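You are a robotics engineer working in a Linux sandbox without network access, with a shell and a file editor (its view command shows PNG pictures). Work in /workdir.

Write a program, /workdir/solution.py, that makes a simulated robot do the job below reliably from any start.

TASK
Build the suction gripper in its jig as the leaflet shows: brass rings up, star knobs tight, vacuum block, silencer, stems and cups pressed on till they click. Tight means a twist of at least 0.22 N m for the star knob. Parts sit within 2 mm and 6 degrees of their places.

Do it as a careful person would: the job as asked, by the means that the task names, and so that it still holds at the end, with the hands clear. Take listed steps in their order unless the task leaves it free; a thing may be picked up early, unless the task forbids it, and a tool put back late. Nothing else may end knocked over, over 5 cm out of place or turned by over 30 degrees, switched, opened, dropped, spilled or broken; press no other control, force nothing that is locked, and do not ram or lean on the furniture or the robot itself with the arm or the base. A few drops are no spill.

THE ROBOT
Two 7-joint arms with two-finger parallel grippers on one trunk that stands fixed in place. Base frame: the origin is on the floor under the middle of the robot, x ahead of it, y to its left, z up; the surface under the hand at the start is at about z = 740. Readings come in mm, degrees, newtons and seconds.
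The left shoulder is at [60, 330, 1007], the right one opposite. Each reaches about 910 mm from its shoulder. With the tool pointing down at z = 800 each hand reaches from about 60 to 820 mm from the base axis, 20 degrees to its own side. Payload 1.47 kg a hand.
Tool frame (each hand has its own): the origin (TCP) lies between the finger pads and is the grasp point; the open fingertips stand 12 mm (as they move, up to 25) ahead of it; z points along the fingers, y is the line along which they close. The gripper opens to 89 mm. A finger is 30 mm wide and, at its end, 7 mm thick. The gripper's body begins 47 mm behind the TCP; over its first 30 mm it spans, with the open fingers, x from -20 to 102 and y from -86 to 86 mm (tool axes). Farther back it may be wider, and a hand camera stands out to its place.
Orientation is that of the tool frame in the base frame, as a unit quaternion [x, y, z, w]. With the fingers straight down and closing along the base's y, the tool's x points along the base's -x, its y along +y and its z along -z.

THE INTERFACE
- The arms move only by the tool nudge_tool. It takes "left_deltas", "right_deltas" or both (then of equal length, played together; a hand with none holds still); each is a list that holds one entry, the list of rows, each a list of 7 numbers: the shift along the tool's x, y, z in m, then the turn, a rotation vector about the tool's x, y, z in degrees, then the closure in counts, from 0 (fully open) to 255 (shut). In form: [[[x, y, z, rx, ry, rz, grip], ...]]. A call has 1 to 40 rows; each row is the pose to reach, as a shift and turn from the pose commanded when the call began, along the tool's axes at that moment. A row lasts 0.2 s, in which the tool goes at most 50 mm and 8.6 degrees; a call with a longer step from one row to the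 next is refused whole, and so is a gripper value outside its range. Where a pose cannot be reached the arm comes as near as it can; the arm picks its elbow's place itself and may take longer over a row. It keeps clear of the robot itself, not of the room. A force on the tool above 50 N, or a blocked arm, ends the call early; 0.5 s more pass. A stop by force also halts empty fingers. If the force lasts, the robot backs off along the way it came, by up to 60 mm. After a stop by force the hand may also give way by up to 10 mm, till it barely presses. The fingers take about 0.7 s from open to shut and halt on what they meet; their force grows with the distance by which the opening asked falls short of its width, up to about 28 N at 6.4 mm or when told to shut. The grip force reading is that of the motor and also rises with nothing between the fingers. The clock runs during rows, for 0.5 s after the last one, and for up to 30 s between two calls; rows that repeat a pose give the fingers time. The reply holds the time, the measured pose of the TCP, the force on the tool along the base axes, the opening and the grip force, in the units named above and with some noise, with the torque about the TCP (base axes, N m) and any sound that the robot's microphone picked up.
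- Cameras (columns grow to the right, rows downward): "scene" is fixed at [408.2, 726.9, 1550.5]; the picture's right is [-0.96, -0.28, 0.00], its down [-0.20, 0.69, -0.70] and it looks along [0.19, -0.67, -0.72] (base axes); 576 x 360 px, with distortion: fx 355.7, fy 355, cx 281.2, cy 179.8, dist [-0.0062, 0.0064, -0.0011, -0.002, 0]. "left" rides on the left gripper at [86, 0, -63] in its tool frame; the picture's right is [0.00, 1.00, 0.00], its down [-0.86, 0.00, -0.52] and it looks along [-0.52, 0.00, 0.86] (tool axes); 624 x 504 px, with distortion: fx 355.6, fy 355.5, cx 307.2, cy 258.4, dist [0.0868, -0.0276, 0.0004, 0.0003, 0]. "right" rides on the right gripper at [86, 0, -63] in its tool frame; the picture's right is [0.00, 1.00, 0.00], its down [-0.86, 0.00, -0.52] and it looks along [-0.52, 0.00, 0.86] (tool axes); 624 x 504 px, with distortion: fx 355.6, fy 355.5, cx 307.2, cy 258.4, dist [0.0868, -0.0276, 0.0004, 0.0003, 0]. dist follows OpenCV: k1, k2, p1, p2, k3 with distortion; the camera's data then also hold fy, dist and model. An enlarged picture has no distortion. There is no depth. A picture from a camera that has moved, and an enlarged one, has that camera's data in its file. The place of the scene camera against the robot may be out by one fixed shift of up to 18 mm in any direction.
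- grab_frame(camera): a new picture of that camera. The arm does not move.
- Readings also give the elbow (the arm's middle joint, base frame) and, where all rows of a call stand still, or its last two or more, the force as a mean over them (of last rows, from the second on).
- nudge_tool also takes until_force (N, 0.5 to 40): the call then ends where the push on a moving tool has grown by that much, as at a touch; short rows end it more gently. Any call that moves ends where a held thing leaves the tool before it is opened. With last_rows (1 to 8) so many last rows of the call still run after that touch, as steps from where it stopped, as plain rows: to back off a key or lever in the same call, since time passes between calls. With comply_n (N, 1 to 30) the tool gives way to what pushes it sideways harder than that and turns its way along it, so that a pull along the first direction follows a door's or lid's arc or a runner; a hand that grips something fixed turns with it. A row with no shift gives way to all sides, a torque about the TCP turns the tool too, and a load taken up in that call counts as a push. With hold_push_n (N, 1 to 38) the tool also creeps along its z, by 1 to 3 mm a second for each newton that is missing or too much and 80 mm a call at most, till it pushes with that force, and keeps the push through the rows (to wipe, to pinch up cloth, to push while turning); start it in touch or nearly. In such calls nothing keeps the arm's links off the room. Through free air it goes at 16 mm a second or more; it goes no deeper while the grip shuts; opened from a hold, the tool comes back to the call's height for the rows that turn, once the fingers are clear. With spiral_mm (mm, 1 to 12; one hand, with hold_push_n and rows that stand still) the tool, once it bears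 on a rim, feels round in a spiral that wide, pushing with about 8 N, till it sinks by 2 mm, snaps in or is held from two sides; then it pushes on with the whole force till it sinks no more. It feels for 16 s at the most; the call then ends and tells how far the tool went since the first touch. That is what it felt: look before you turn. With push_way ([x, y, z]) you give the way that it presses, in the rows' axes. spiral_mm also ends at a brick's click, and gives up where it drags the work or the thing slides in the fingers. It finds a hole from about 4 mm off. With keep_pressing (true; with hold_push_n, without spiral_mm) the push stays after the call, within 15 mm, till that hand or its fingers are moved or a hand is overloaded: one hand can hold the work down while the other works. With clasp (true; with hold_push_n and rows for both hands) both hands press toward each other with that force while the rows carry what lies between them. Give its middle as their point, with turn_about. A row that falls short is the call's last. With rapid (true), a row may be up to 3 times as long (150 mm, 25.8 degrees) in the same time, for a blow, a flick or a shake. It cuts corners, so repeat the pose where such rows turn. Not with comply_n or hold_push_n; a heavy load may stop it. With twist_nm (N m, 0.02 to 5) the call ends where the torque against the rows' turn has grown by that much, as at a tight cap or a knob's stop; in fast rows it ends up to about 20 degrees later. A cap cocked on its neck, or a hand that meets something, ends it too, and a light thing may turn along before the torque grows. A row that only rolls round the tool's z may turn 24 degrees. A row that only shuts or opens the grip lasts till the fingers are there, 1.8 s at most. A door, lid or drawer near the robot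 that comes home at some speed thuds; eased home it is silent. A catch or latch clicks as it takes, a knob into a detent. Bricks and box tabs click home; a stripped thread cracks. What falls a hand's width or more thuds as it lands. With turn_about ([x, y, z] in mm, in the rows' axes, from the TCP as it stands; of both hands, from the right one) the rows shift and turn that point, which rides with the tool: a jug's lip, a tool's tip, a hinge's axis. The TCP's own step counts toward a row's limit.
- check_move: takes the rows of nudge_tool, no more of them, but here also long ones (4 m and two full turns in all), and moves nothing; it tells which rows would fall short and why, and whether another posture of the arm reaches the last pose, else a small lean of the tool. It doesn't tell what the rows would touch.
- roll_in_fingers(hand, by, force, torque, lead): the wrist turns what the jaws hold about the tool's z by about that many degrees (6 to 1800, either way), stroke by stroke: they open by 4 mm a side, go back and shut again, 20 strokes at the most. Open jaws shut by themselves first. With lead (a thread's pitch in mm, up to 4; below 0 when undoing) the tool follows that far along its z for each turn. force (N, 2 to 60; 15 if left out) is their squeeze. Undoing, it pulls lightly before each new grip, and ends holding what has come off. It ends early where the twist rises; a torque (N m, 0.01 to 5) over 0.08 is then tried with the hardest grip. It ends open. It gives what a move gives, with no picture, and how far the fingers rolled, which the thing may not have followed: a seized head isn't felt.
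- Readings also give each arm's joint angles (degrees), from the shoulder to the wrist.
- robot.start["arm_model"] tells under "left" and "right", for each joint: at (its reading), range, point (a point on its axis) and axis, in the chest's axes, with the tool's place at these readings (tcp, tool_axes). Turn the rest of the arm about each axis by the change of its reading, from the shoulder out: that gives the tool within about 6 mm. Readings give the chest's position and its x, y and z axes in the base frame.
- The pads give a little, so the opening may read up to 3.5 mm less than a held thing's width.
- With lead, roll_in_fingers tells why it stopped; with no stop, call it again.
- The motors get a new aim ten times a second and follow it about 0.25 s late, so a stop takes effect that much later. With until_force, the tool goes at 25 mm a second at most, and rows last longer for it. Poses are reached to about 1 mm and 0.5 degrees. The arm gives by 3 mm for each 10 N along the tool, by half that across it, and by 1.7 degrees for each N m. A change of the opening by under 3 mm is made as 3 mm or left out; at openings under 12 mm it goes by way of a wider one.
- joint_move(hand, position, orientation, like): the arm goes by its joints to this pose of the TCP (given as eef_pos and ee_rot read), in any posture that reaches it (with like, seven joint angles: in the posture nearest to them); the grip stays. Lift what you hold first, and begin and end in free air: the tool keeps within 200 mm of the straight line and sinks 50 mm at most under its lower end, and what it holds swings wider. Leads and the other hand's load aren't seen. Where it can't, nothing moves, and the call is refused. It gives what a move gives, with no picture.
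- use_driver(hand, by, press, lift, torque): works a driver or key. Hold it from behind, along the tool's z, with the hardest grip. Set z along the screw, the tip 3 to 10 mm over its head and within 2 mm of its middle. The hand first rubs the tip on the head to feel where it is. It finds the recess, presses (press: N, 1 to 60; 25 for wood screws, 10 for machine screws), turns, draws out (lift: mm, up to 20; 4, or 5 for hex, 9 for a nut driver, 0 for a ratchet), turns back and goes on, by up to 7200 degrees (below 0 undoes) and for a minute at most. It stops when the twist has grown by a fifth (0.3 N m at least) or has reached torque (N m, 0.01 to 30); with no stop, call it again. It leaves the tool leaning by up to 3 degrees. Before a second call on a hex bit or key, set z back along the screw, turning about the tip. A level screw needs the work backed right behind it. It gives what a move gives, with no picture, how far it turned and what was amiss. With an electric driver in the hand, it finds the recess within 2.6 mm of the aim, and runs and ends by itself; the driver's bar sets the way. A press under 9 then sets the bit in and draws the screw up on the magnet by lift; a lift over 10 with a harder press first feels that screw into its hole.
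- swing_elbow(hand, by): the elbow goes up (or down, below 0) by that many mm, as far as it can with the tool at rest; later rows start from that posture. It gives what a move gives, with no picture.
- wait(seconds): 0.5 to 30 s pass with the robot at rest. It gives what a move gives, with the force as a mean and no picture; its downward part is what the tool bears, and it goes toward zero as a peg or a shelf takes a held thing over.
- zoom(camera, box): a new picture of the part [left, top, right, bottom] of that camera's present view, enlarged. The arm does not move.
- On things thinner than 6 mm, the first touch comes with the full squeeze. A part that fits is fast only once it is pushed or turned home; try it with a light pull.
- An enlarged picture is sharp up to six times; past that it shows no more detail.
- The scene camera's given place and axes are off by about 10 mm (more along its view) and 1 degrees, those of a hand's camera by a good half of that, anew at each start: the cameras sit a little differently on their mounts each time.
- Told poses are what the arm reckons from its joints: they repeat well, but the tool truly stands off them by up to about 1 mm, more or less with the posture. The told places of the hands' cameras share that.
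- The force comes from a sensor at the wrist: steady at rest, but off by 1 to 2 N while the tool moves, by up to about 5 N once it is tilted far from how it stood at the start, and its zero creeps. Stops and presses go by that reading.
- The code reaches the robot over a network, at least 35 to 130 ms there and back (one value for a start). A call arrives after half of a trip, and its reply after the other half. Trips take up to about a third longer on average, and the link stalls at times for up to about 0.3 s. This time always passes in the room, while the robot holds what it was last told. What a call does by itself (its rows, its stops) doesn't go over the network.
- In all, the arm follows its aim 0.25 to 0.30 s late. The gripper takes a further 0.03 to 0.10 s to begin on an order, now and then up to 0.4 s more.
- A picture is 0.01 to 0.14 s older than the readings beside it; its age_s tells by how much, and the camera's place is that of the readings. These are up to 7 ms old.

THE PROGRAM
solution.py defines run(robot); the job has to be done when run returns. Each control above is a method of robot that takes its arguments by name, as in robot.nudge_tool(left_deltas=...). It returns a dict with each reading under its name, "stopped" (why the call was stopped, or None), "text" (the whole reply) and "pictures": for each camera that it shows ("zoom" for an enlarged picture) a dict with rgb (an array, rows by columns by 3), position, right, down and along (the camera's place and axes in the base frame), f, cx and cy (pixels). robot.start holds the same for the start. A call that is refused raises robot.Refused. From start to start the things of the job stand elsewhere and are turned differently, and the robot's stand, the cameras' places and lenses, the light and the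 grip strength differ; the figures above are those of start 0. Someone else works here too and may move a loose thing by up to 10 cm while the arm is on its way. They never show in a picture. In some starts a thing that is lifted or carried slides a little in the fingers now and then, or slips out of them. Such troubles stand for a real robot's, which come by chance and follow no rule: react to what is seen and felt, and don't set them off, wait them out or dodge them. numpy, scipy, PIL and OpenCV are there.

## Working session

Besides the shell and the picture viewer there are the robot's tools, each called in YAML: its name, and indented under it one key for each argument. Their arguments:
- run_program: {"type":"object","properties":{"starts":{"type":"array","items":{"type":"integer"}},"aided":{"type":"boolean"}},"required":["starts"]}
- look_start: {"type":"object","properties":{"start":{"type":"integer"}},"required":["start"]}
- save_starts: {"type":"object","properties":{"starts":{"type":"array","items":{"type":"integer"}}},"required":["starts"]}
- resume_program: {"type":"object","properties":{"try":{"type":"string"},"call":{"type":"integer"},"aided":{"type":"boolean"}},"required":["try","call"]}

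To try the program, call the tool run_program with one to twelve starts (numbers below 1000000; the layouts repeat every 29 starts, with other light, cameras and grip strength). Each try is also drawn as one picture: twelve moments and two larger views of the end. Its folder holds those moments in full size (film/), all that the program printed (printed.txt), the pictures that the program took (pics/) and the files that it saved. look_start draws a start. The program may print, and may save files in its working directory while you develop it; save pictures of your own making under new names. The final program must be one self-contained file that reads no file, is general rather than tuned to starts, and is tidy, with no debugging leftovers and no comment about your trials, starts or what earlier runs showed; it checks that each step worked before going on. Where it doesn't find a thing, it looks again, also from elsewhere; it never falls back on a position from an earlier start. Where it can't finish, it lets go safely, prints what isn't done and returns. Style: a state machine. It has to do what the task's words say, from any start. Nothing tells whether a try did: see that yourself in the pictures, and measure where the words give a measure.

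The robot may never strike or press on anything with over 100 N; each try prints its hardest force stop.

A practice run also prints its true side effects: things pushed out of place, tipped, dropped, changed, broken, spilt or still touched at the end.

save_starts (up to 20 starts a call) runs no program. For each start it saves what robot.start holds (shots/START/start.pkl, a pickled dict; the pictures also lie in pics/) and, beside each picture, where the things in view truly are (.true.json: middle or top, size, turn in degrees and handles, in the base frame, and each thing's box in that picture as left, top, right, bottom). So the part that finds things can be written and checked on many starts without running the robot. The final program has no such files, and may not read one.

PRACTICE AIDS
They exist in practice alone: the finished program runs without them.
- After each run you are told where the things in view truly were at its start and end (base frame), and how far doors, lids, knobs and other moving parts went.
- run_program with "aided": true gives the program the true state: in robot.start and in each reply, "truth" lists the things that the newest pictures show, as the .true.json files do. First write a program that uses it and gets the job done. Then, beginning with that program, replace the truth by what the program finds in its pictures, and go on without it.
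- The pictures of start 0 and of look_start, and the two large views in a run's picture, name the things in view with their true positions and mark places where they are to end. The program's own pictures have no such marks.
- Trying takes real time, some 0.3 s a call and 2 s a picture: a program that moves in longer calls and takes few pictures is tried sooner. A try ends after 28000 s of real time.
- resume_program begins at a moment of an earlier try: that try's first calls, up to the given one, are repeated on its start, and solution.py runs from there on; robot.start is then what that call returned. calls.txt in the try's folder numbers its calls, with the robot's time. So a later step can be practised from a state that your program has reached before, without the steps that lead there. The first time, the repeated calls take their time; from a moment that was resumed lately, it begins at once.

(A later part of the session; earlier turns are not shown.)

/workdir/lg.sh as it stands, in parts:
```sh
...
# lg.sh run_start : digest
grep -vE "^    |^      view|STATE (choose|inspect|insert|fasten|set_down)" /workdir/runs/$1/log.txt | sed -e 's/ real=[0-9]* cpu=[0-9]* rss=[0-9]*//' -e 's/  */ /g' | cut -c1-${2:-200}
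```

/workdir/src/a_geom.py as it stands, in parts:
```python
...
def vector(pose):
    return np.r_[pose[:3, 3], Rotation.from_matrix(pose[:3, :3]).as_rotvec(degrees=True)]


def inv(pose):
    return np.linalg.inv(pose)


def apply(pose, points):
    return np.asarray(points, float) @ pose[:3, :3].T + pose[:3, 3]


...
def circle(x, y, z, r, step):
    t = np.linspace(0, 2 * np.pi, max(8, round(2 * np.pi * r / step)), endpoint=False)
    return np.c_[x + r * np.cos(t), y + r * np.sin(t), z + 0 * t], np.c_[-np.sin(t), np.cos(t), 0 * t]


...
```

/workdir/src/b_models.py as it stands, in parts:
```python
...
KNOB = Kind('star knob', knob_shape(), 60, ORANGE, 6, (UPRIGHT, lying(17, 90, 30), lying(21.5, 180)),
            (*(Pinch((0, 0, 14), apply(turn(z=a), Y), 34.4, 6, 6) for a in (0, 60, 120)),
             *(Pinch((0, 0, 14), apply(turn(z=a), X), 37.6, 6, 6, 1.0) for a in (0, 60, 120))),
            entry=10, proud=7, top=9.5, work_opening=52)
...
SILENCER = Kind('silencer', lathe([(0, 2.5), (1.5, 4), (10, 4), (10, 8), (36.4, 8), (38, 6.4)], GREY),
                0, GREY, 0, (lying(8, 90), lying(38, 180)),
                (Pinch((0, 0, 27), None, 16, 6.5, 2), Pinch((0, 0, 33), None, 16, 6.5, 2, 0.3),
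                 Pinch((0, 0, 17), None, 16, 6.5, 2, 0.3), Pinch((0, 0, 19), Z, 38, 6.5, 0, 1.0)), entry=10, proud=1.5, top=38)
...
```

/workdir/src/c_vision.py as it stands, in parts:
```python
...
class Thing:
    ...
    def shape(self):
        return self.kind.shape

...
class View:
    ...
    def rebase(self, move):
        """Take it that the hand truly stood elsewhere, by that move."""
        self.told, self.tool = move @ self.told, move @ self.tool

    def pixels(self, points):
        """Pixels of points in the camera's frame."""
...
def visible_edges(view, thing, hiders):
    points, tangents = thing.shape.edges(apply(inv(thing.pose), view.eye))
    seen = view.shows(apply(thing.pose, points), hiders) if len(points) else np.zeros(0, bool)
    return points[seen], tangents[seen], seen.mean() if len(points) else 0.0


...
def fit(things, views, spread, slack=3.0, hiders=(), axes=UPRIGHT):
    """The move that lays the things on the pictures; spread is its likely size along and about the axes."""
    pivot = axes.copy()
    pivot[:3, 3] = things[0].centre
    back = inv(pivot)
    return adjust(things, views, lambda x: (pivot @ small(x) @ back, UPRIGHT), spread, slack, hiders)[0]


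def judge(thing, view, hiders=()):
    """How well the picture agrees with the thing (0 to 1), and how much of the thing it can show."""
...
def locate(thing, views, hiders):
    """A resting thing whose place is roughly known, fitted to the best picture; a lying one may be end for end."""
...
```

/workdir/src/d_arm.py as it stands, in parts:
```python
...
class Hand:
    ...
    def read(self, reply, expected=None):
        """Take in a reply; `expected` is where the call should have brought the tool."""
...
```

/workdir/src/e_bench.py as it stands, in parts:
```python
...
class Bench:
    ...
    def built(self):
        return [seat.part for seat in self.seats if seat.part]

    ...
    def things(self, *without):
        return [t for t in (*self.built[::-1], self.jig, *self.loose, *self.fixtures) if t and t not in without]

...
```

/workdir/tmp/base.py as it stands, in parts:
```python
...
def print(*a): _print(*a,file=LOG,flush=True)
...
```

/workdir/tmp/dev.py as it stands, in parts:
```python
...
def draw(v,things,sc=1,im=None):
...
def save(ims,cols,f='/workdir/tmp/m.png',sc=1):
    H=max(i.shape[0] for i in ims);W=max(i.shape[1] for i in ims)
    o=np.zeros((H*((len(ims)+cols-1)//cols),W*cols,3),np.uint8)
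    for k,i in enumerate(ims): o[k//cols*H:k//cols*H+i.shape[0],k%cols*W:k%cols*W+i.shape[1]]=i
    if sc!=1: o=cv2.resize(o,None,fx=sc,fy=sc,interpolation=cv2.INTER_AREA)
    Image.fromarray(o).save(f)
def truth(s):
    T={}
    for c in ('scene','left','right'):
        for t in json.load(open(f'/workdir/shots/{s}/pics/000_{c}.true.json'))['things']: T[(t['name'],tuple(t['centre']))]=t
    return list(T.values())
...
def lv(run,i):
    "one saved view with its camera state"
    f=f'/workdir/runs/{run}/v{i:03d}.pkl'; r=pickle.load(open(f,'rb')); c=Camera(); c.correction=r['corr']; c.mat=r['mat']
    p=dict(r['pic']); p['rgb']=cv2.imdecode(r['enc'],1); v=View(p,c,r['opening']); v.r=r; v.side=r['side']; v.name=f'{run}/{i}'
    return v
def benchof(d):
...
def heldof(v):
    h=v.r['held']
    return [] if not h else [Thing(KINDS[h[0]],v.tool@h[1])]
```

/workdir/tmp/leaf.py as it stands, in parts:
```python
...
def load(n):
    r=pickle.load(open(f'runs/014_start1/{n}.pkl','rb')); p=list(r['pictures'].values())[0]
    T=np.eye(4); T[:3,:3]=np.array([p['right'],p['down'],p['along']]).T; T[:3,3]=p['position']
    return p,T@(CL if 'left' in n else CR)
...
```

View /workdir/tmp/m.png

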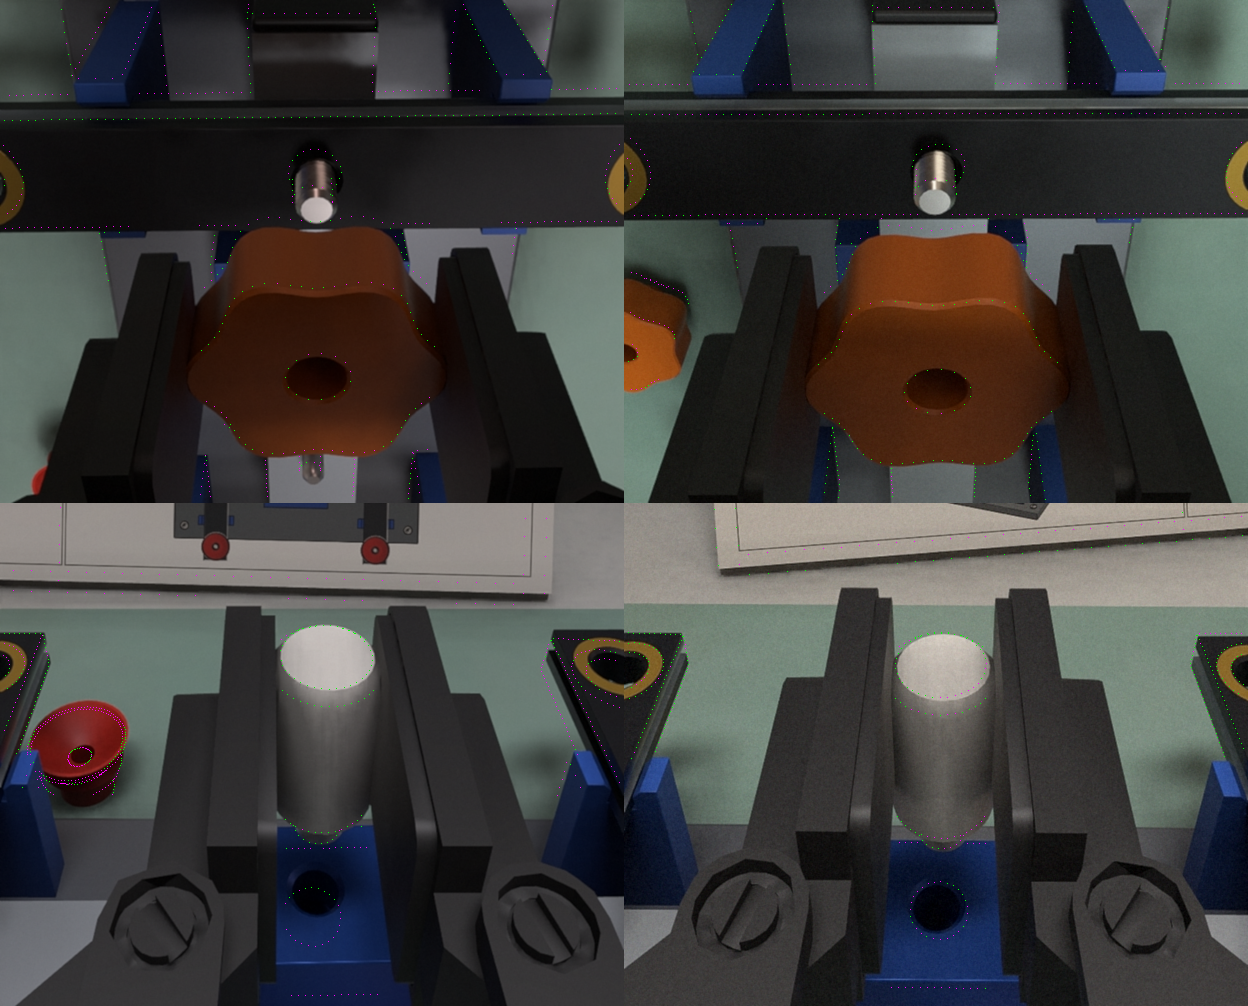

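```bash
cd /workdir && cat > tmp/a.py <<'E'
exec(open('/workdir/tmp/dev.py').read())
seen=set()
for t in truth(1):
    if t['name'] not in seen: seen.add(t['name']); print({k:v for k,v in t.items() if k!='box'})
for run,i in (('018_start1',115),('018_start1',151),('018_start2',123),('018_start2',159),('018_start4',145),('018_start4',155),('018_start1',167),('018_start1',169),('018_start1',171),('018_start2',175)):
    v=lv(run,i); h=heldof(v)[0]
    T=min((t for t in v.r['truth'] if t['name']==h.kind.name),key=lambda t:np.linalg.norm(np.array(t['centre'])-h.centre))
    print(run,i,T['centre'],T['size'],T.get('tilt'),'prior err in tool axes',(np.array(T['centre'])-h.centre)@v.tool[:3,:3],'offset',apply(v.r['held'][1],h.shape.centre), 'opening',v.r['opening'])
E
python3 tmp/a.py
```

```text
{'name': 'main beam', 'centre': [360.0, 133.0, 769.0], 'size': [230.0, 36.0, 58.0], 'yaw': -140.0, 'tilt': 0, 'foot_top_z': [740.0, 798.0]}
{'name': 'cross arm', 'centre': [453.0, 296.0, 746.0], 'size': [25.0, 170.0, 12.0], 'yaw': -94.0, 'tilt': 0, 'foot_top_z': [740.0, 752.0]}
{'name': 'cup stem', 'centre': [579.0, -356.0, 749.0], 'size': [18.0, 18.0, 49.0], 'yaw': -91.0, 'tilt': 92, 'foot_top_z': [737.0, 760.0]}
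{'name': 'suction cup', 'centre': [551.0, 118.0, 751.0], 'size': [30.0, 30.0, 22.0], 'yaw': 114.0, 'tilt': 0, 'foot_top_z': [740.0, 762.0]}
{'name': 'star knob', 'centre': [537.0, 489.0, 751.0], 'size': [38.0, 38.0, 22.0], 'yaw': 61.0, 'tilt': 0, 'foot_top_z': [740.0, 762.0]}
{'name': 'vacuum block', 'centre': [360.0, -155.0, 752.0], 'size': [60.0, 26.0, 24.0], 'yaw': -85.0, 'tilt': 0, 'foot_top_z': [740.0, 764.0]}
{'name': 'silencer', 'centre': [584.0, -12.0, 748.0], 'size': [16.0, 16.0, 38.0], 'yaw': -139.0, 'tilt': 90, 'foot_top_z': [740.0, 756.0]}
{'name': 'gripper leaflet', 'centre': [748.0, 146.0, 873.0], 'size': [420.0, 193.0, 265.0], 'yaw': -92.0, 'tilt': 0, 'foot_top_z': [740.0, 1005.0]}
018_start1 115 [471.0, -36.0, 845.0] [38.0, 38.0, 22.0] 0 prior err in tool axes [ 1.05 -0.98 -0.54] offset [ 0.01 -0.   21.21] opening 38.2
018_start1 151 [471.0, 136.0, 845.0] [38.0, 38.0, 22.0] 0 prior err in tool axes [-0.91 -0.36 -0.51] offset [ 0.09 -0.   20.99] opening 38.2
018_start2 123 [471.0, -136.0, 845.0] [38.0, 38.0, 22.0] 0 prior err in tool axes [ 0.61 -1.35 -0.83] offset [ 0.07 -0.   21.51] opening 38.0
018_start2 159 [470.0, 34.0, 845.0] [38.0, 38.0, 22.0] 0 prior err in tool axes [ 0.8  -1.45  0.05] offset [ 0.02  0.   21.18] opening 38.0
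018_start4 145 [469.0, -186.0, 845.0] [38.0, 38.0, 22.0] 0 prior err in tool axes [ 0.64  0.98 -0.12] offset [ 0.18 -0.   21.23] opening 38.1
018_start4 155 [469.0, -186.0, 845.0] [38.0, 38.0, 22.0] 1 prior err in tool axes [ 0.96  1.11 -0.05] offset [-6.2   0.   20.88] opening 38.1
018_start1 167 [468.0, 51.0, 854.0] [16.0, 16.0, 38.0] 0 prior err in tool axes [-0.91 -1.63 -1.6 ] offset [-7.77 -0.   18.92] opening 15.5
018_start1 169 [473.0, 50.0, 854.0] [16.0, 16.0, 38.0] 0 prior err in tool axes [-2.38 -1.01 -0.4 ] offset [-6.94  0.16 18.03] opening 15.5
018_start1 171 [472.0, 50.0, 854.0] [16.0, 16.0, 38.0] 1 prior err in tool axes [-2.14 -1.48 -0.63] offset [-6.7   0.14 17.84] opening 15.5
018_start2 175 [469.0, -51.0, 855.0] [16.0, 16.0, 38.0] 0 prior err in tool axes [ 0.07 -0.19  0.4 ] offset [-14.23   0.    18.53] opening 16.0
```

```bash
cd /workdir && cat >> tmp/dev.py <<'E'
def crop(v,things,target,size,out=620,dots=True):
    "magnified crop round a point, with the things' edges"
    c=v.pixels(apply(inv(v.pose),target)); d=np.linalg.norm(v.eye-target); h=size/2*v.focal[0]/d; sc=out/(2*h)
    M=np.array([[sc,0,out/2-sc*c[0]],[0,sc,out/2-sc*c[1]]])
    im=cv2.warpAffine(v.rgb,M,(out,out),flags=cv2.INTER_CUBIC); im=(255*(im/255.)**0.7).astype(np.uint8)
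    for t in things if dots else []:
        P,Tn,_=visible_edges(v,t,[o for o in things if o is not t])
        for a,b in v.pixels(apply(inv(v.pose)@t.pose,P))@M[:,:2].T+M[:,2]:
            cv2.circle(im,(int(round(a)),int(round(b))),1,(0,255,0),-1)
    return im
E
cat > tmp/a.py <<'E'
exec(open('/workdir/tmp/dev.py').read())
ims=[]
for run,i in (('018_start2',123),('018_start4',145)):
    v=lv(run,i); h=heldof(v); ims.append(crop(v,h,h[0].centre,50))
for run,i in (('018_start1',77),('018_start1',93)):
    v=lv(run,i); B=benchof(lv(run,i+1).r['bench']) ; B=benchof(v.r['bench'])
    k=min((t for t in B.loose if t.kind is KNOB),key=lambda t:np.linalg.norm(t.centre-v.eye)); k=locate(k,[v],[]); ims.append(crop(v,[k],k.centre,50))
save(ims,2)
E
python3 tmp/a.py
```

```text
(no output)
```

View /workdir/tmp/m.png

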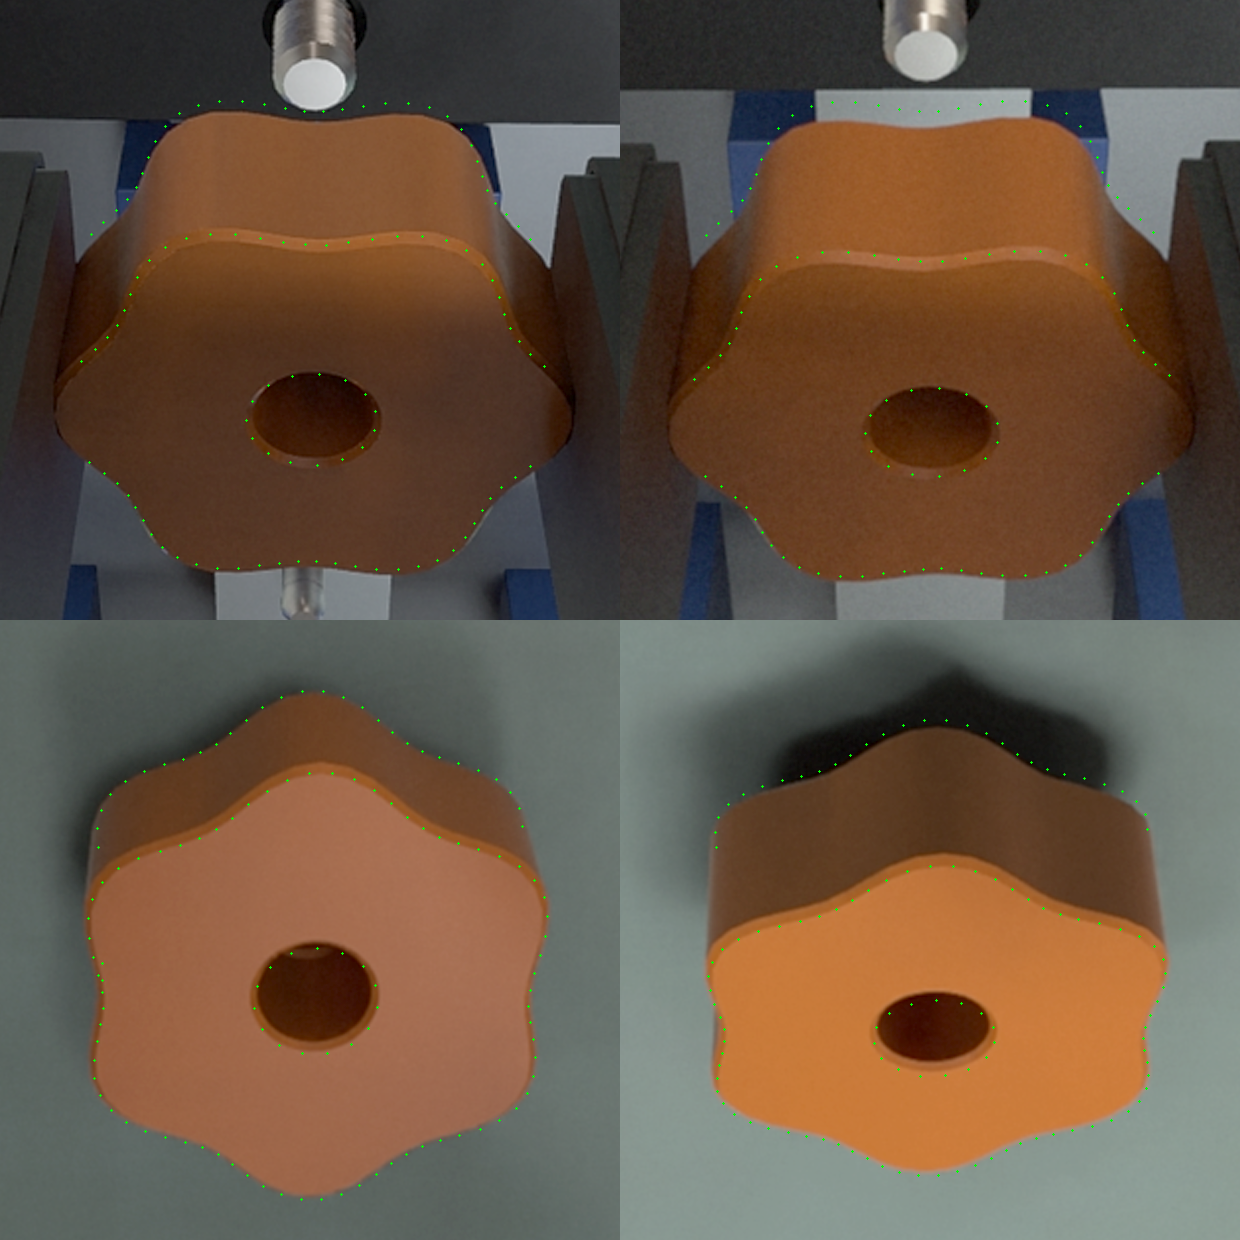

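```bash
cd /workdir && cat > tmp/a.py <<'E'
exec(open('/workdir/tmp/dev.py').read())
# list zoom views by the true things that they show large
import collections
out=collections.defaultdict(list)
for run in ('018_start1','018_start2','018_start4'):
    for f in sorted(glob.glob(f'/workdir/runs/{run}/v*.pkl')):
        r=pickle.load(open(f,'rb')); p=r['pic']
        if 'dist' in p: continue
        R=np.array([p[k] for k in ('right','down','along')]); 
        for t in r['truth']:
            c=R@(np.array(t['centre'])-p['position'])
            if c[2]>0 and p['f']/c[2]>3.5:
                u=p['cx']+p['f']*c[0]/c[2]; w=p['cy']+p['f']*c[1]/c[2]
                if 120<u<500 and 100<w<400: out[t['name']].append(f"{run[-1]}/{f[-7:-4]}:t{t['tilt']}z{t['centre'][2]:.0f}")
for k,v in out.items(): print(k,' '.join(v[:70]))
E
python3 tmp/a.py | cut -c1-1500
```

```text
main beam 1/031:t0z816 1/159:t0z783 1/161:t0z783 1/163:t0z783 1/173:t0z783 1/175:t0z783 1/177:t0z783 1/179:t0z783 1/181:t0z783 2/031:t0z817 2/167:t0z783 2/169:t0z783 2/171:t0z783 2/177:t0z783 2/179:t0z783 2/181:t0z783 2/183:t0z783 2/185:t0z783
silencer 1/035:t90z748 1/165:t90z748 1/167:t0z854 1/169:t0z854 1/171:t1z854 1/173:t0z825 1/175:t0z823 1/177:t0z823 1/179:t0z823 1/181:t0z823 2/173:t90z748 2/175:t0z855 2/177:t0z825 2/179:t0z823 2/181:t0z823 2/183:t0z823 2/185:t0z823
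star knob 1/049:t0z751 1/053:t0z751 1/057:t0z751 1/061:t0z751 1/065:t0z751 1/069:t0z751 1/073:t0z751 1/077:t0z751 1/081:t0z751 1/085:t0z751 1/089:t0z751 1/093:t0z751 1/097:t0z751 1/101:t0z751 1/105:t0z751 1/109:t0z751 1/113:t0z751 1/115:t0z845 1/117:t0z820 1/119:t0z813 1/121:t0z751 1/125:t0z751 1/129:t0z751 1/133:t0z751 1/137:t0z751 1/141:t0z751 1/145:t0z751 1/149:t0z751 1/151:t0z845 1/153:t0z820 1/155:t0z813 2/049:t0z751 2/053:t0z751 2/057:t0z751 2/061:t0z751 2/065:t0z751 2/069:t0z751 2/073:t0z751 2/077:t0z751 2/081:t0z751 2/085:t0z751 2/089:t0z751 2/093:t0z751 2/097:t0z751 2/101:t0z751 2/105:t0z751 2/109:t0z751 2/113:t0z751 2/117:t0z751 2/121:t0z751 2/123:t0z845 2/125:t0z820 2/127:t0z813 2/129:t0z751 2/133:t0z751 2/137:t0z751 2/141:t0z751 2/145:t0z751 2/149:t0z751 2/153:t0z751 2/157:t0z751 2/159:t0z845 2/161:t0z820 2/163:t0z813 4/047:t0z751 4/051:t0z751 4/055:t0z751 4/059:t0z751 4/063:t0z751 4/067:t0z751
cross arm 1/115:t0z796 1/117:t0z796 1/119:t0z796 1/151:t0z796 1/153:t0z796 1/155:t0z796 2/039:t0z840 2/045:t0z840 2/123:t0z796 2/125:t0z796 2/127:t0z796 2/159:t0z796 2/161:t0z796 2/163:t0z796 4/145:t0z796 4/147:t0z796 4/155:t0z796 4/157:t0z796
vacuum block 1/157:t0z752 1/159:t0z830 1/161:t0z803 1/163:t0z802 1/173:t0z802 1/175:t0z802 1/177:t0z802 1/179:t0z802 1/181:t0z802 2/165:t0z752 2/167:t0z830 2/169:t0z803 2/171:t0z802 2/177:t0z802 2/179:t0z802 2/181:t0z802 2/183:t0z802 2/185:t0z802 4/167:t0z752 4/175:t0z752 4/221:t0z752 4/229:t0z752 4/235:t0z752 4/243:t0z752 4/249:t0z752 4/259:t0z752 4/265:t0z752 4/273:t0z752 4/279:t0z752 4/321:t0z752 4/327:t0z752 4/339:t0z752 4/381:t0z752 4/485:t0z752
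cup stem 2/035:t92z749 4/211:t92z749
```

```bash
cd /workdir && cat > tmp/a.py <<'E'
exec(open('/workdir/tmp/dev.py').read())
ims=[]
def nxt(run,i):
    return benchof(lv(run,i+1).r['bench'])
for run,i in (('018_start1',165),('018_start2',173),('018_start1',35)):
    v=lv(run,i); B=benchof(v.r['bench']); k=[t for t in B.loose if t.kind is SILENCER][0]; k=locate(k,[v],[]); ims.append(crop(v,[k],k.centre,52,410))
for run,i in (('018_start1',167),('018_start2',175)):
    v=lv(run,i); h=heldof(v); ims.append(crop(v,h,h[0].centre,50,410))
v=lv('018_start1',175); B=benchof(v.r['bench']); ims.append(crop(v,B.things(),B.built[-1].centre,60,410))
n=0
for f in sorted(glob.glob(f'/workdir/runs/018_start4/v*.pkl'))[150:]:
    r=pickle.load(open(f,'rb')); p=r['pic']
    if 'dist' in p: continue
    R=np.array([p[k] for k in ('right','down','along')])
    for t in r['truth']:
        c=R@(np.array(t['centre'])-p['position'])
        if t['name']=='star knob' and t['tilt']>20 and p['f']/c[2]>3.5 and abs(c[0]/c[2]*p['f']+p['cx']-312)<200 and abs(c[1]/c[2]*p['f']+p['cy']-250)<150:
            n+=1
            if n in (1,3,8,20,30,45): v=lv('018_start4',int(f[-7:-4])); ims.append(crop(v,[],np.array(t['centre']),56,410)); print(f,t['centre'],t['tilt'],t['yaw'])
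print(n)
save(ims[:9],3)
E
python3 tmp/a.py
```

```text
/workdir/runs/018_start4/v167.pkl [439.0, -294.0, 754.0] 37 43.0
/workdir/runs/018_start4/v175.pkl [439.0, -294.0, 754.0] 37 43.0
/workdir/runs/018_start4/v249.pkl [439.0, -294.0, 754.0] 37 43.0
/workdir/runs/018_start4/v471.pkl [439.0, -294.0, 754.0] 37 43.0
21
```

View /workdir/tmp/m.png

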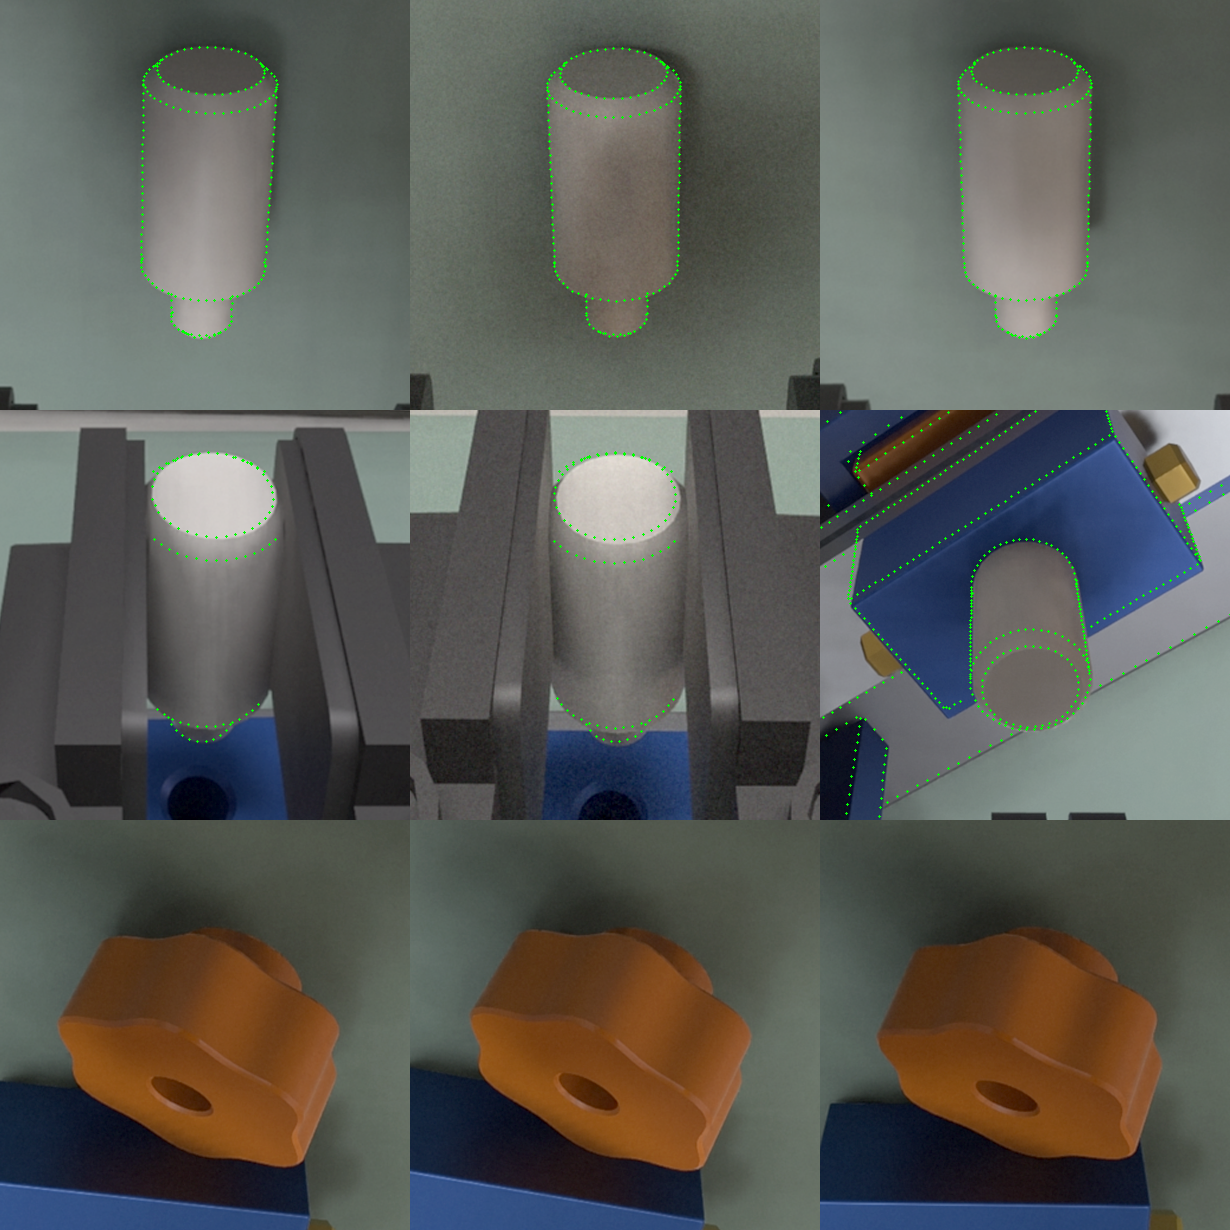

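```bash
cd /workdir && cat > tmp/a.py <<'E'
exec(open('/workdir/tmp/dev.py').read())
ims=[]
for run,i in (('018_start2',32),('018_start2',40),('018_start2',124),('018_start2',174)):
    v=lv(run,i); B=benchof(v.r['bench']); h=heldof(v)
    d=fit([B.jig,*B.built],[v],(1.5,1.5,1.5,.25,.25,.25),3.0,h+B.loose); v.rebase(inv(d)); h=heldof(v)
    print(vector(inv(B.jig.pose)@d@B.jig.pose),judge(B.jig,v,B.things(B.jig)+h))
    im=draw(v,h+[B.jig]+B.built,2); ims.append(im[100:800])
save(ims[:2],1); save(ims[2:],1,'/workdir/tmp/m2.png')
E
python3 tmp/a.py
```

```text
[ 0.07  0.06 -0.31 -0.06  0.19 -0.  ] (0.8690987229347229, np.float64(0.7460674157303371))
[-0.61  0.3   0.12  0.24  0.24 -0.07] (0.9236889481544495, np.float64(0.5780022446689114))
[-0.32  0.17  0.87  0.28  0.1   0.1 ] (0.8794368505477905, np.float64(0.48027057497181513))
[-0.09 -0.14  0.08  0.54  0.32  0.24] (0.0, 0.0)
```

View /workdir/tmp/m.png

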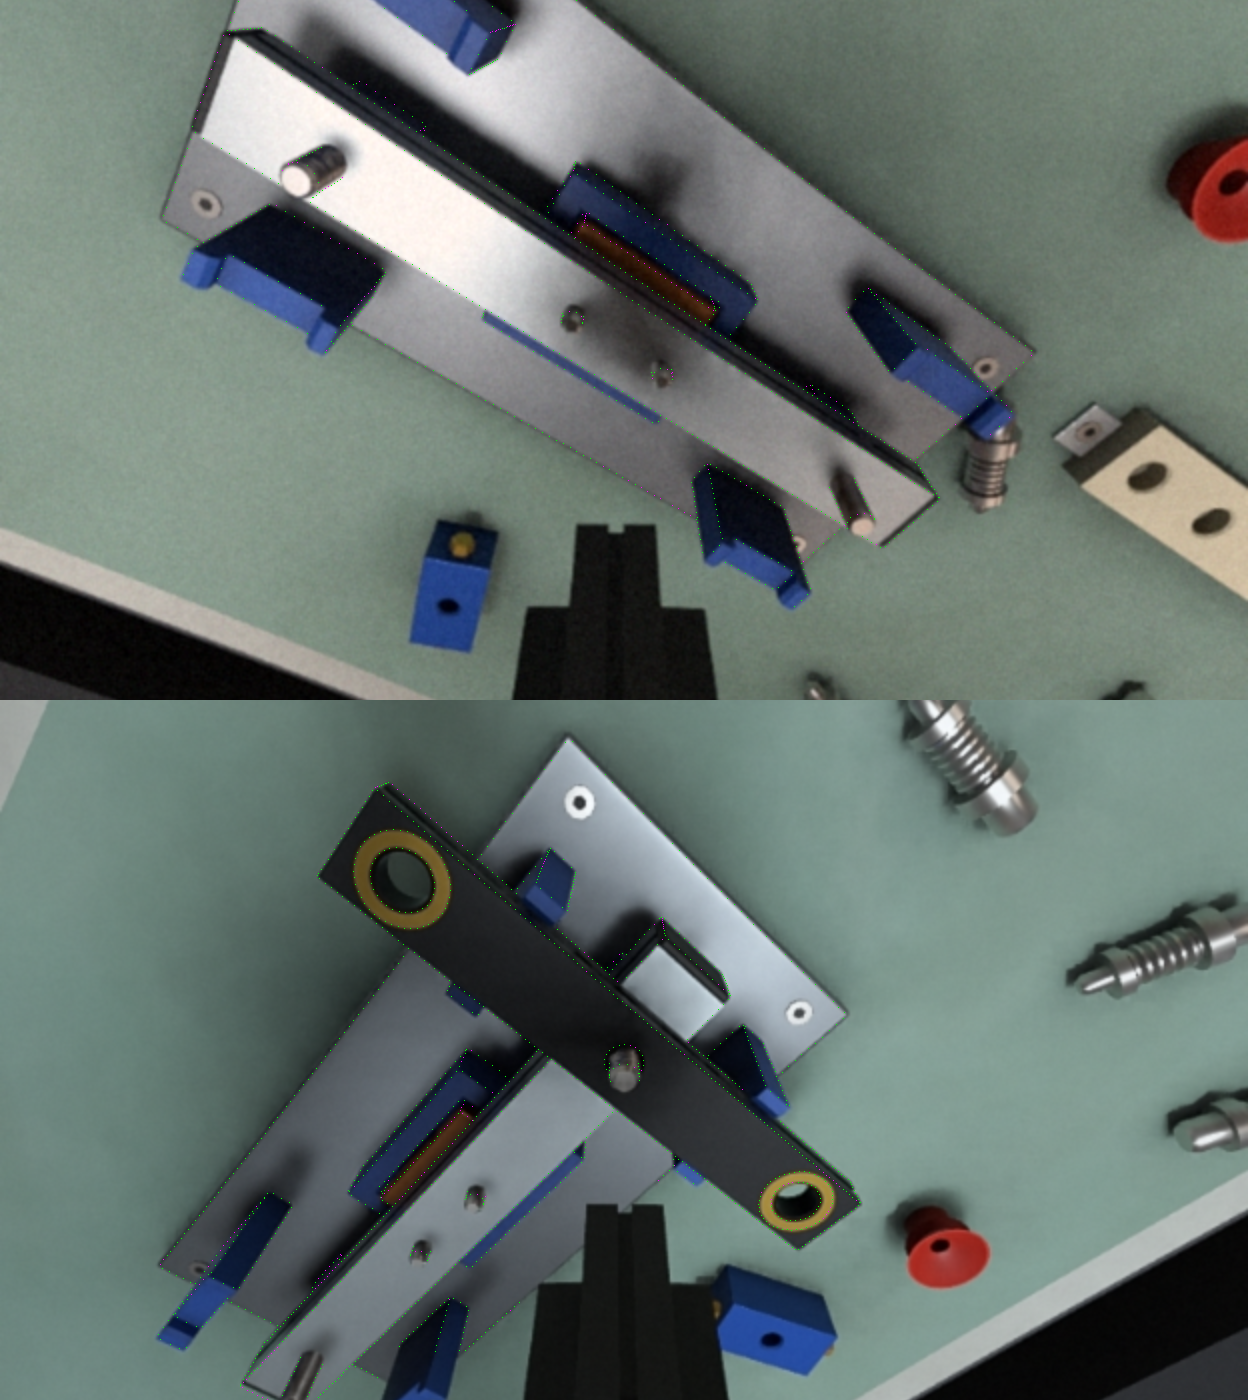

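View /workdir/tmp/m2.png

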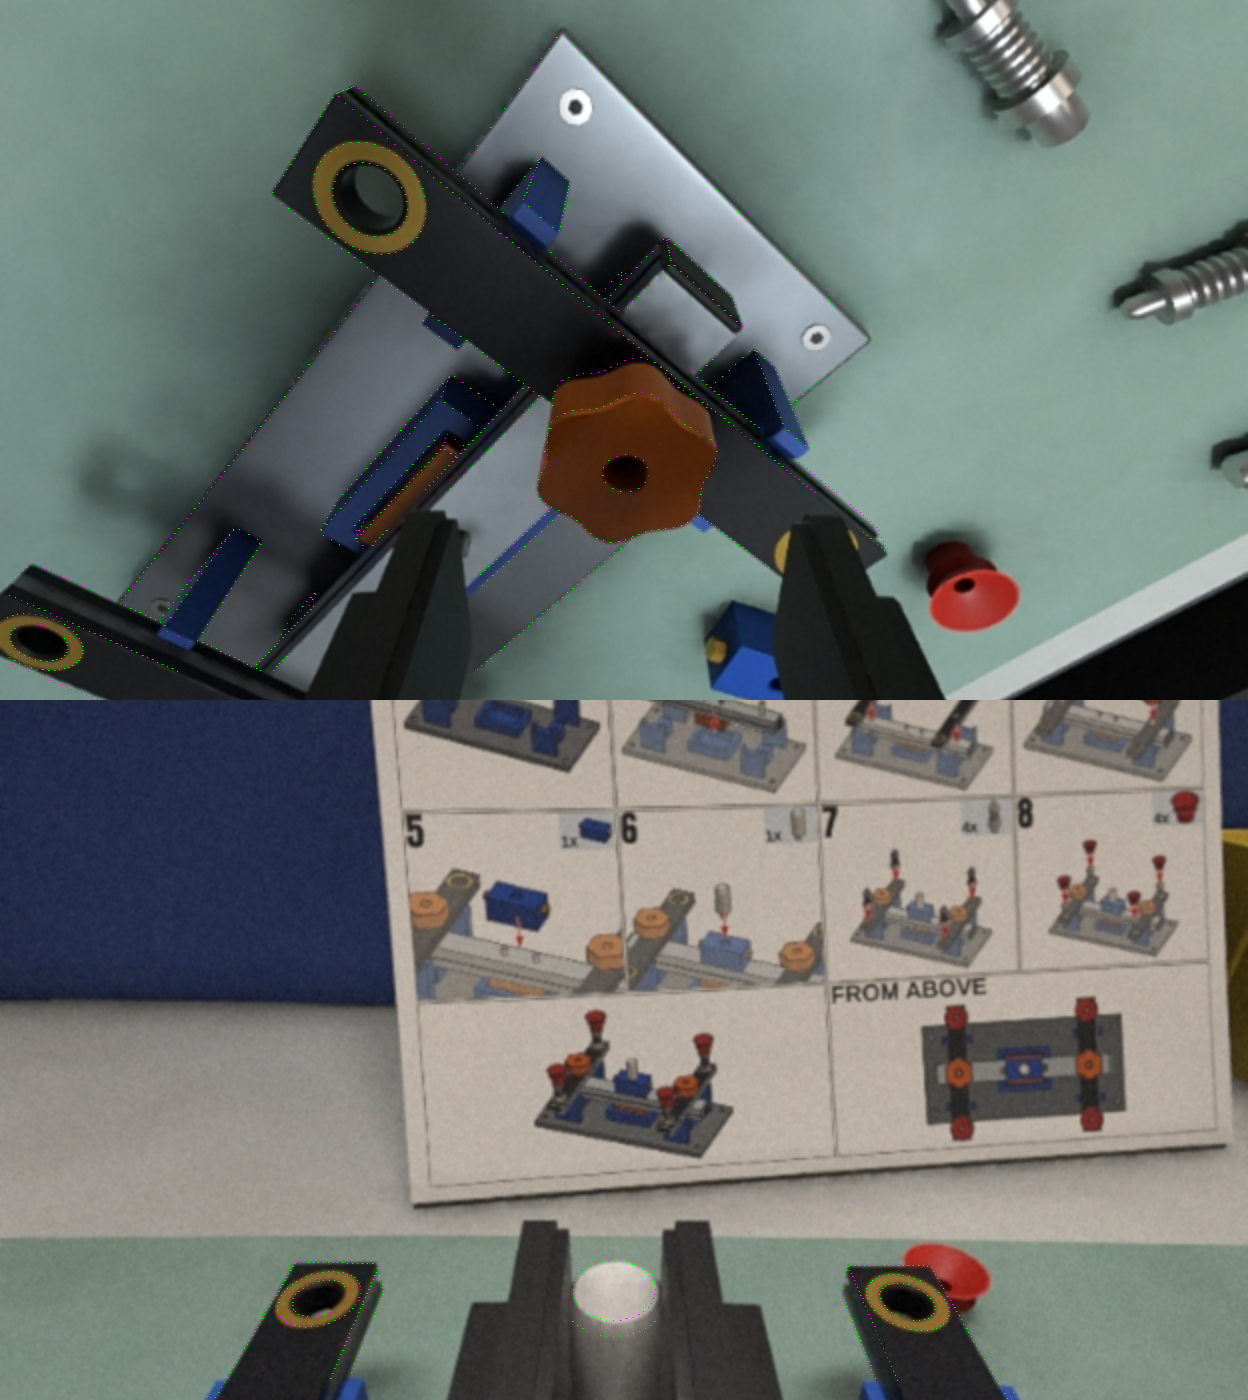

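```bash
cd /workdir && awk '/STATE pick.*silencer/{p=1} p' runs/018_start1/log.txt | sed -e 's/ real=[0-9]* cpu=[0-9]* rss=[0-9]*//' -e 's/  */ /g' -e 's/ J \[[^]]*\]//' | grep -v ' view ' | sed -n '8,62p' | cut -c1-330
```

```text
 132.4 #71 r move_fingers [588.5 -7.2 766.3] err [-0.1 0.3 -0.1] F [-0.5 0.3 -0.3] op 15.8 
 134.0 #72 r pick [588.4 -7. 821.8] err [-0.2 0.4 0.4] F [-0.5 0.2 -0.4] op 15.8 
STATE set_down t=134.0 call 72 
 135.9 #73 r drive [592.3 40.1 821.8] err [0.3 0.1 0.4] F [-0.3 0.1 -0.4] op 15.8 
 137.4 #74 r set_down [591.6 39.9 781.1] err [-0.4 -0.1 -0.3] F [-0.2 0.3 -0.1] op 15.8 
 139.5 #75 r set_down [591.9 40.1 766.3] err [-0.1 0.1 2.9] F [-0.2 0.2 0.4] op 15.8 stopped in row 7 (right hand): TOUCH
 140.8 #76 r move_fingers [591.9 40.1 766.3] err [0. 0. 0.] F [-0.4 0.2 -0.1] op 28.4 
 142.3 #77 r let_go [591.6 39.9 821.4] err [-0.3 -0.2 0.1] F [-0.2 0.3 -0.1] op 28.4 
STATE choose t=142.3 call 77 
STATE pick t=142.3 call 77 cross arm l at [453. 295. 746.] q 1.00 tilt 0 w 25/37 sw 0 cost 0.0 least 1.0 -> seat [470. -35. 790.] tilt 0 op 37 sw 0 cost 1.5
 153.1 #78 r drive [ 339.3 -450.2 1051.1] err [ 0.3 -0.2 -0.5] F [-0.1 0.4 0. ] op 28.4 
 155.1 #79 l drive [453.2 294.4 836.6] err [-0.1 -0.5 -0.1] F [-0.2 -0.2 0.1] op 0.0 
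 156.6 #80 l move_fingers [453.4 294.6 836.6] err [ 0.1 -0.2 -0.1] F [ 0. -0.1 0.1] op 36.7 
 CONFIRM cross arm q 0.95 moved 0.2 truth d [-0.5 1.1 -0.2] tilt 0
 158.4 #83 l pick [453.5 295.5 798.3] err [ 0. 0.5 -0.5] F [ 0.1 -0.1 -0.1] op 36.7 
 160.7 #84 l pick [453.2 295.1 766.9] err [-0.3 0.1 0.1] F [0.1 0. 0.2] op 36.7 
 162.0 #85 l move_fingers [453.3 295.1 767.1] err [-0.1 0.1 0.3] F [0.5 0. 1. ] op 25.2 
 163.6 #86 l pick [453.7 295.1 821.9] err [ 0.3 0.1 -0. ] F [ 0.2 0.1 -1.3] op 24.8 
STATE insert t=163.6 call 86 
 167.6 #87 l drive [470.7 -35. 893.6] err [ 0.3 -0. -0. ] F [-0.3 -0.1 -1.3] op 24.8 
 169.1 #88 l insert [470.2 -34.6 860.1] err [-0.2 0.4 -0.5] F [ 0.4 -0.2 -1.1] op 24.8 
 HELD cross arm shift [-0.1 -0.1 -0.6] turn [ 0.5 0. -0.1] q 0.97 truth d [ 0.1 0.9 -0.8] tilt 0
 DRIFT [-0.62, -0.3, 0.59, 0.22, -0.35, 0.01] q 0.73 beam [ 0.2 -0.1 0.5 0.1 0.2 -0.2]
 171.1 #91 l insert [469.3 -35.9 842.1] err [ 0.1 -0.2 0.5] F [-0.1 0.1 -1.3] op 24.8 
 174.6 #92 l insert [469.4 -36.2 817.2] err [ 0.2 -0.5 1.6] F [ 0. -0.5 0.6] op 24.8 stopped in row 12 (left hand): TOUCH
 175.9 #93 l move_fingers [469.4 -36.2 817.2] err [0. 0. 0.] F [-0.3 -0.2 0.3] op 37.1 
 177.4 #94 l let_go [469.5 -35.9 872.4] err [0.1 0.3 0.2] F [ 0.1 0.2 -0.2] op 37.1 
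STATE inspect t=177.4 call 94 
 181.3 #95 l drive [470.2 -35.1 907.1] err [-0.1 -0.2 0.6] F [ 0.1 -0.1 -0.6] op 37.1 
 182.7 #96 l move_fingers [470. -35.1 906.5] err [-0.3 -0.1 -0.1] F [-0.1 -0.1 -0.1] op 0.0 
 DRIFT [-0.52, -0.37, 0.5, 0.3, 0.44, 0.08] q 0.93 beam [ 0.2 -0.1 0.6 0.1 0.2 -0.2]
 SEATED q 0.91 truth d [ 0.4 -0.2 0.2] tilt 0
 MISFIT cross arm [ 0.7 -0.2 2.9 0.3]
STATE choose t=182.7 call 98 
STATE pick t=182.7 call 98 cross arm l at [578. 353. 746.] q 0.97 tilt 0 w 25/37 sw 0 cost 0.0 least 1.0 -> seat [470. 135. 790.] tilt 0 op 37 sw 0 cost 1.3
 191.9 #99 l drive [577.4 353.3 836.3] err [-0.8 0.2 -0.4] F [ 0.1 -0.2 -0.1] op 0.0 
 193.4 #100 l move_fingers [577.6 353.1 836.3] err [-0.4 -0.1 -0.3] F [ 0.1 -0.1 0.1] op 36.7 
 CONFIRM cross arm q 1.00 moved 0.5 truth d [-0.7 1. -0.1] tilt 0
 195.2 #103 l pick [578.5 353.4 798.9] err [-0.1 0.4 0.1] F [0.1 0.1 0.1] op 36.7 
 197.5 #104 l pick [579.1 353. 766.8] err [0.5 0. 0. ] F [ 0.1 -0.3 -0.1] op 36.7 
 198.8 #105 l move_fingers [578.9 353. 766.9] err [0.1 0. 0.1] F [-0.5 -0.2 0.4] op 25.2 
 200.5 #106 l pick [578.9 352.7 822.4] err [ 0.1 -0.3 0.6] F [ 0.3 -0.2 -1.4] op 25.2 
STATE insert t=200.5 call 106 
 206.8 #107 l drive [470.4 135.3 893.9] err [0.3 0.2 0.2] F [-0.1 0. -1.3] op 25.2 
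 208.2 #108 l insert [470. 135.3 860.7] err [-0.1 0.2 0. ] F [-0.1 -0.3 -1.2] op 24.8 
 HELD cross arm shift [-0.2 -0.1 -0.4] turn [ 0.5 -0.1 -0. ] q 0.99 truth d [ 0.3 0.7 -0.3] tilt 0
 DRIFT [0.38, -0.43, 0.09, -0.03, -0.33, -0.04] q 0.79 beam [ 0.2 -0. 0.6 0.1 0.2 -0.3]
 210.4 #111 l insert [469.5 134.5 841.4] err [-0.5 -0.1 0. ] F [ 0. 0.1 -1.2] op 24.8 
 213.4 #112 l insert [469.9 134.3 817.3] err [-0.1 -0.3 1.9] F [ 0.6 -0.2 0.1] op 24.8 stopped in row 12 (left hand): TOUCH
 214.7 #113 l move_fingers [469.8 134.3 817.2] err [-0.1 0. -0.1] F [ 0.2 -0.2 0.1] op 37.1 
 216.2 #114 l let_go [470. 133.9 872.5] err [ 0.1 -0.4 0.2] F [-0.1 -0.5 -0.2] op 37.1 
STATE inspect t=216.2 call 114 
 220.6 #115 l drive [470.4 134.8 906.5] err [ 0.2 -0.3 0. ] F [-0.3 0.1 0.1] op 37.1 
 222.1 #116 l move_fingers [470.4 134.8 906.5] err [ 0.2 -0.2 0. ] F [-0.3 0.2 0.2] op 0.0 
 DRIFT [0.37, -0.95, -0.62, 0.14, 0.26, 0.15] q 0.81 beam [ 0. -0. 0.6 0.1 0.2 -0.3]
```

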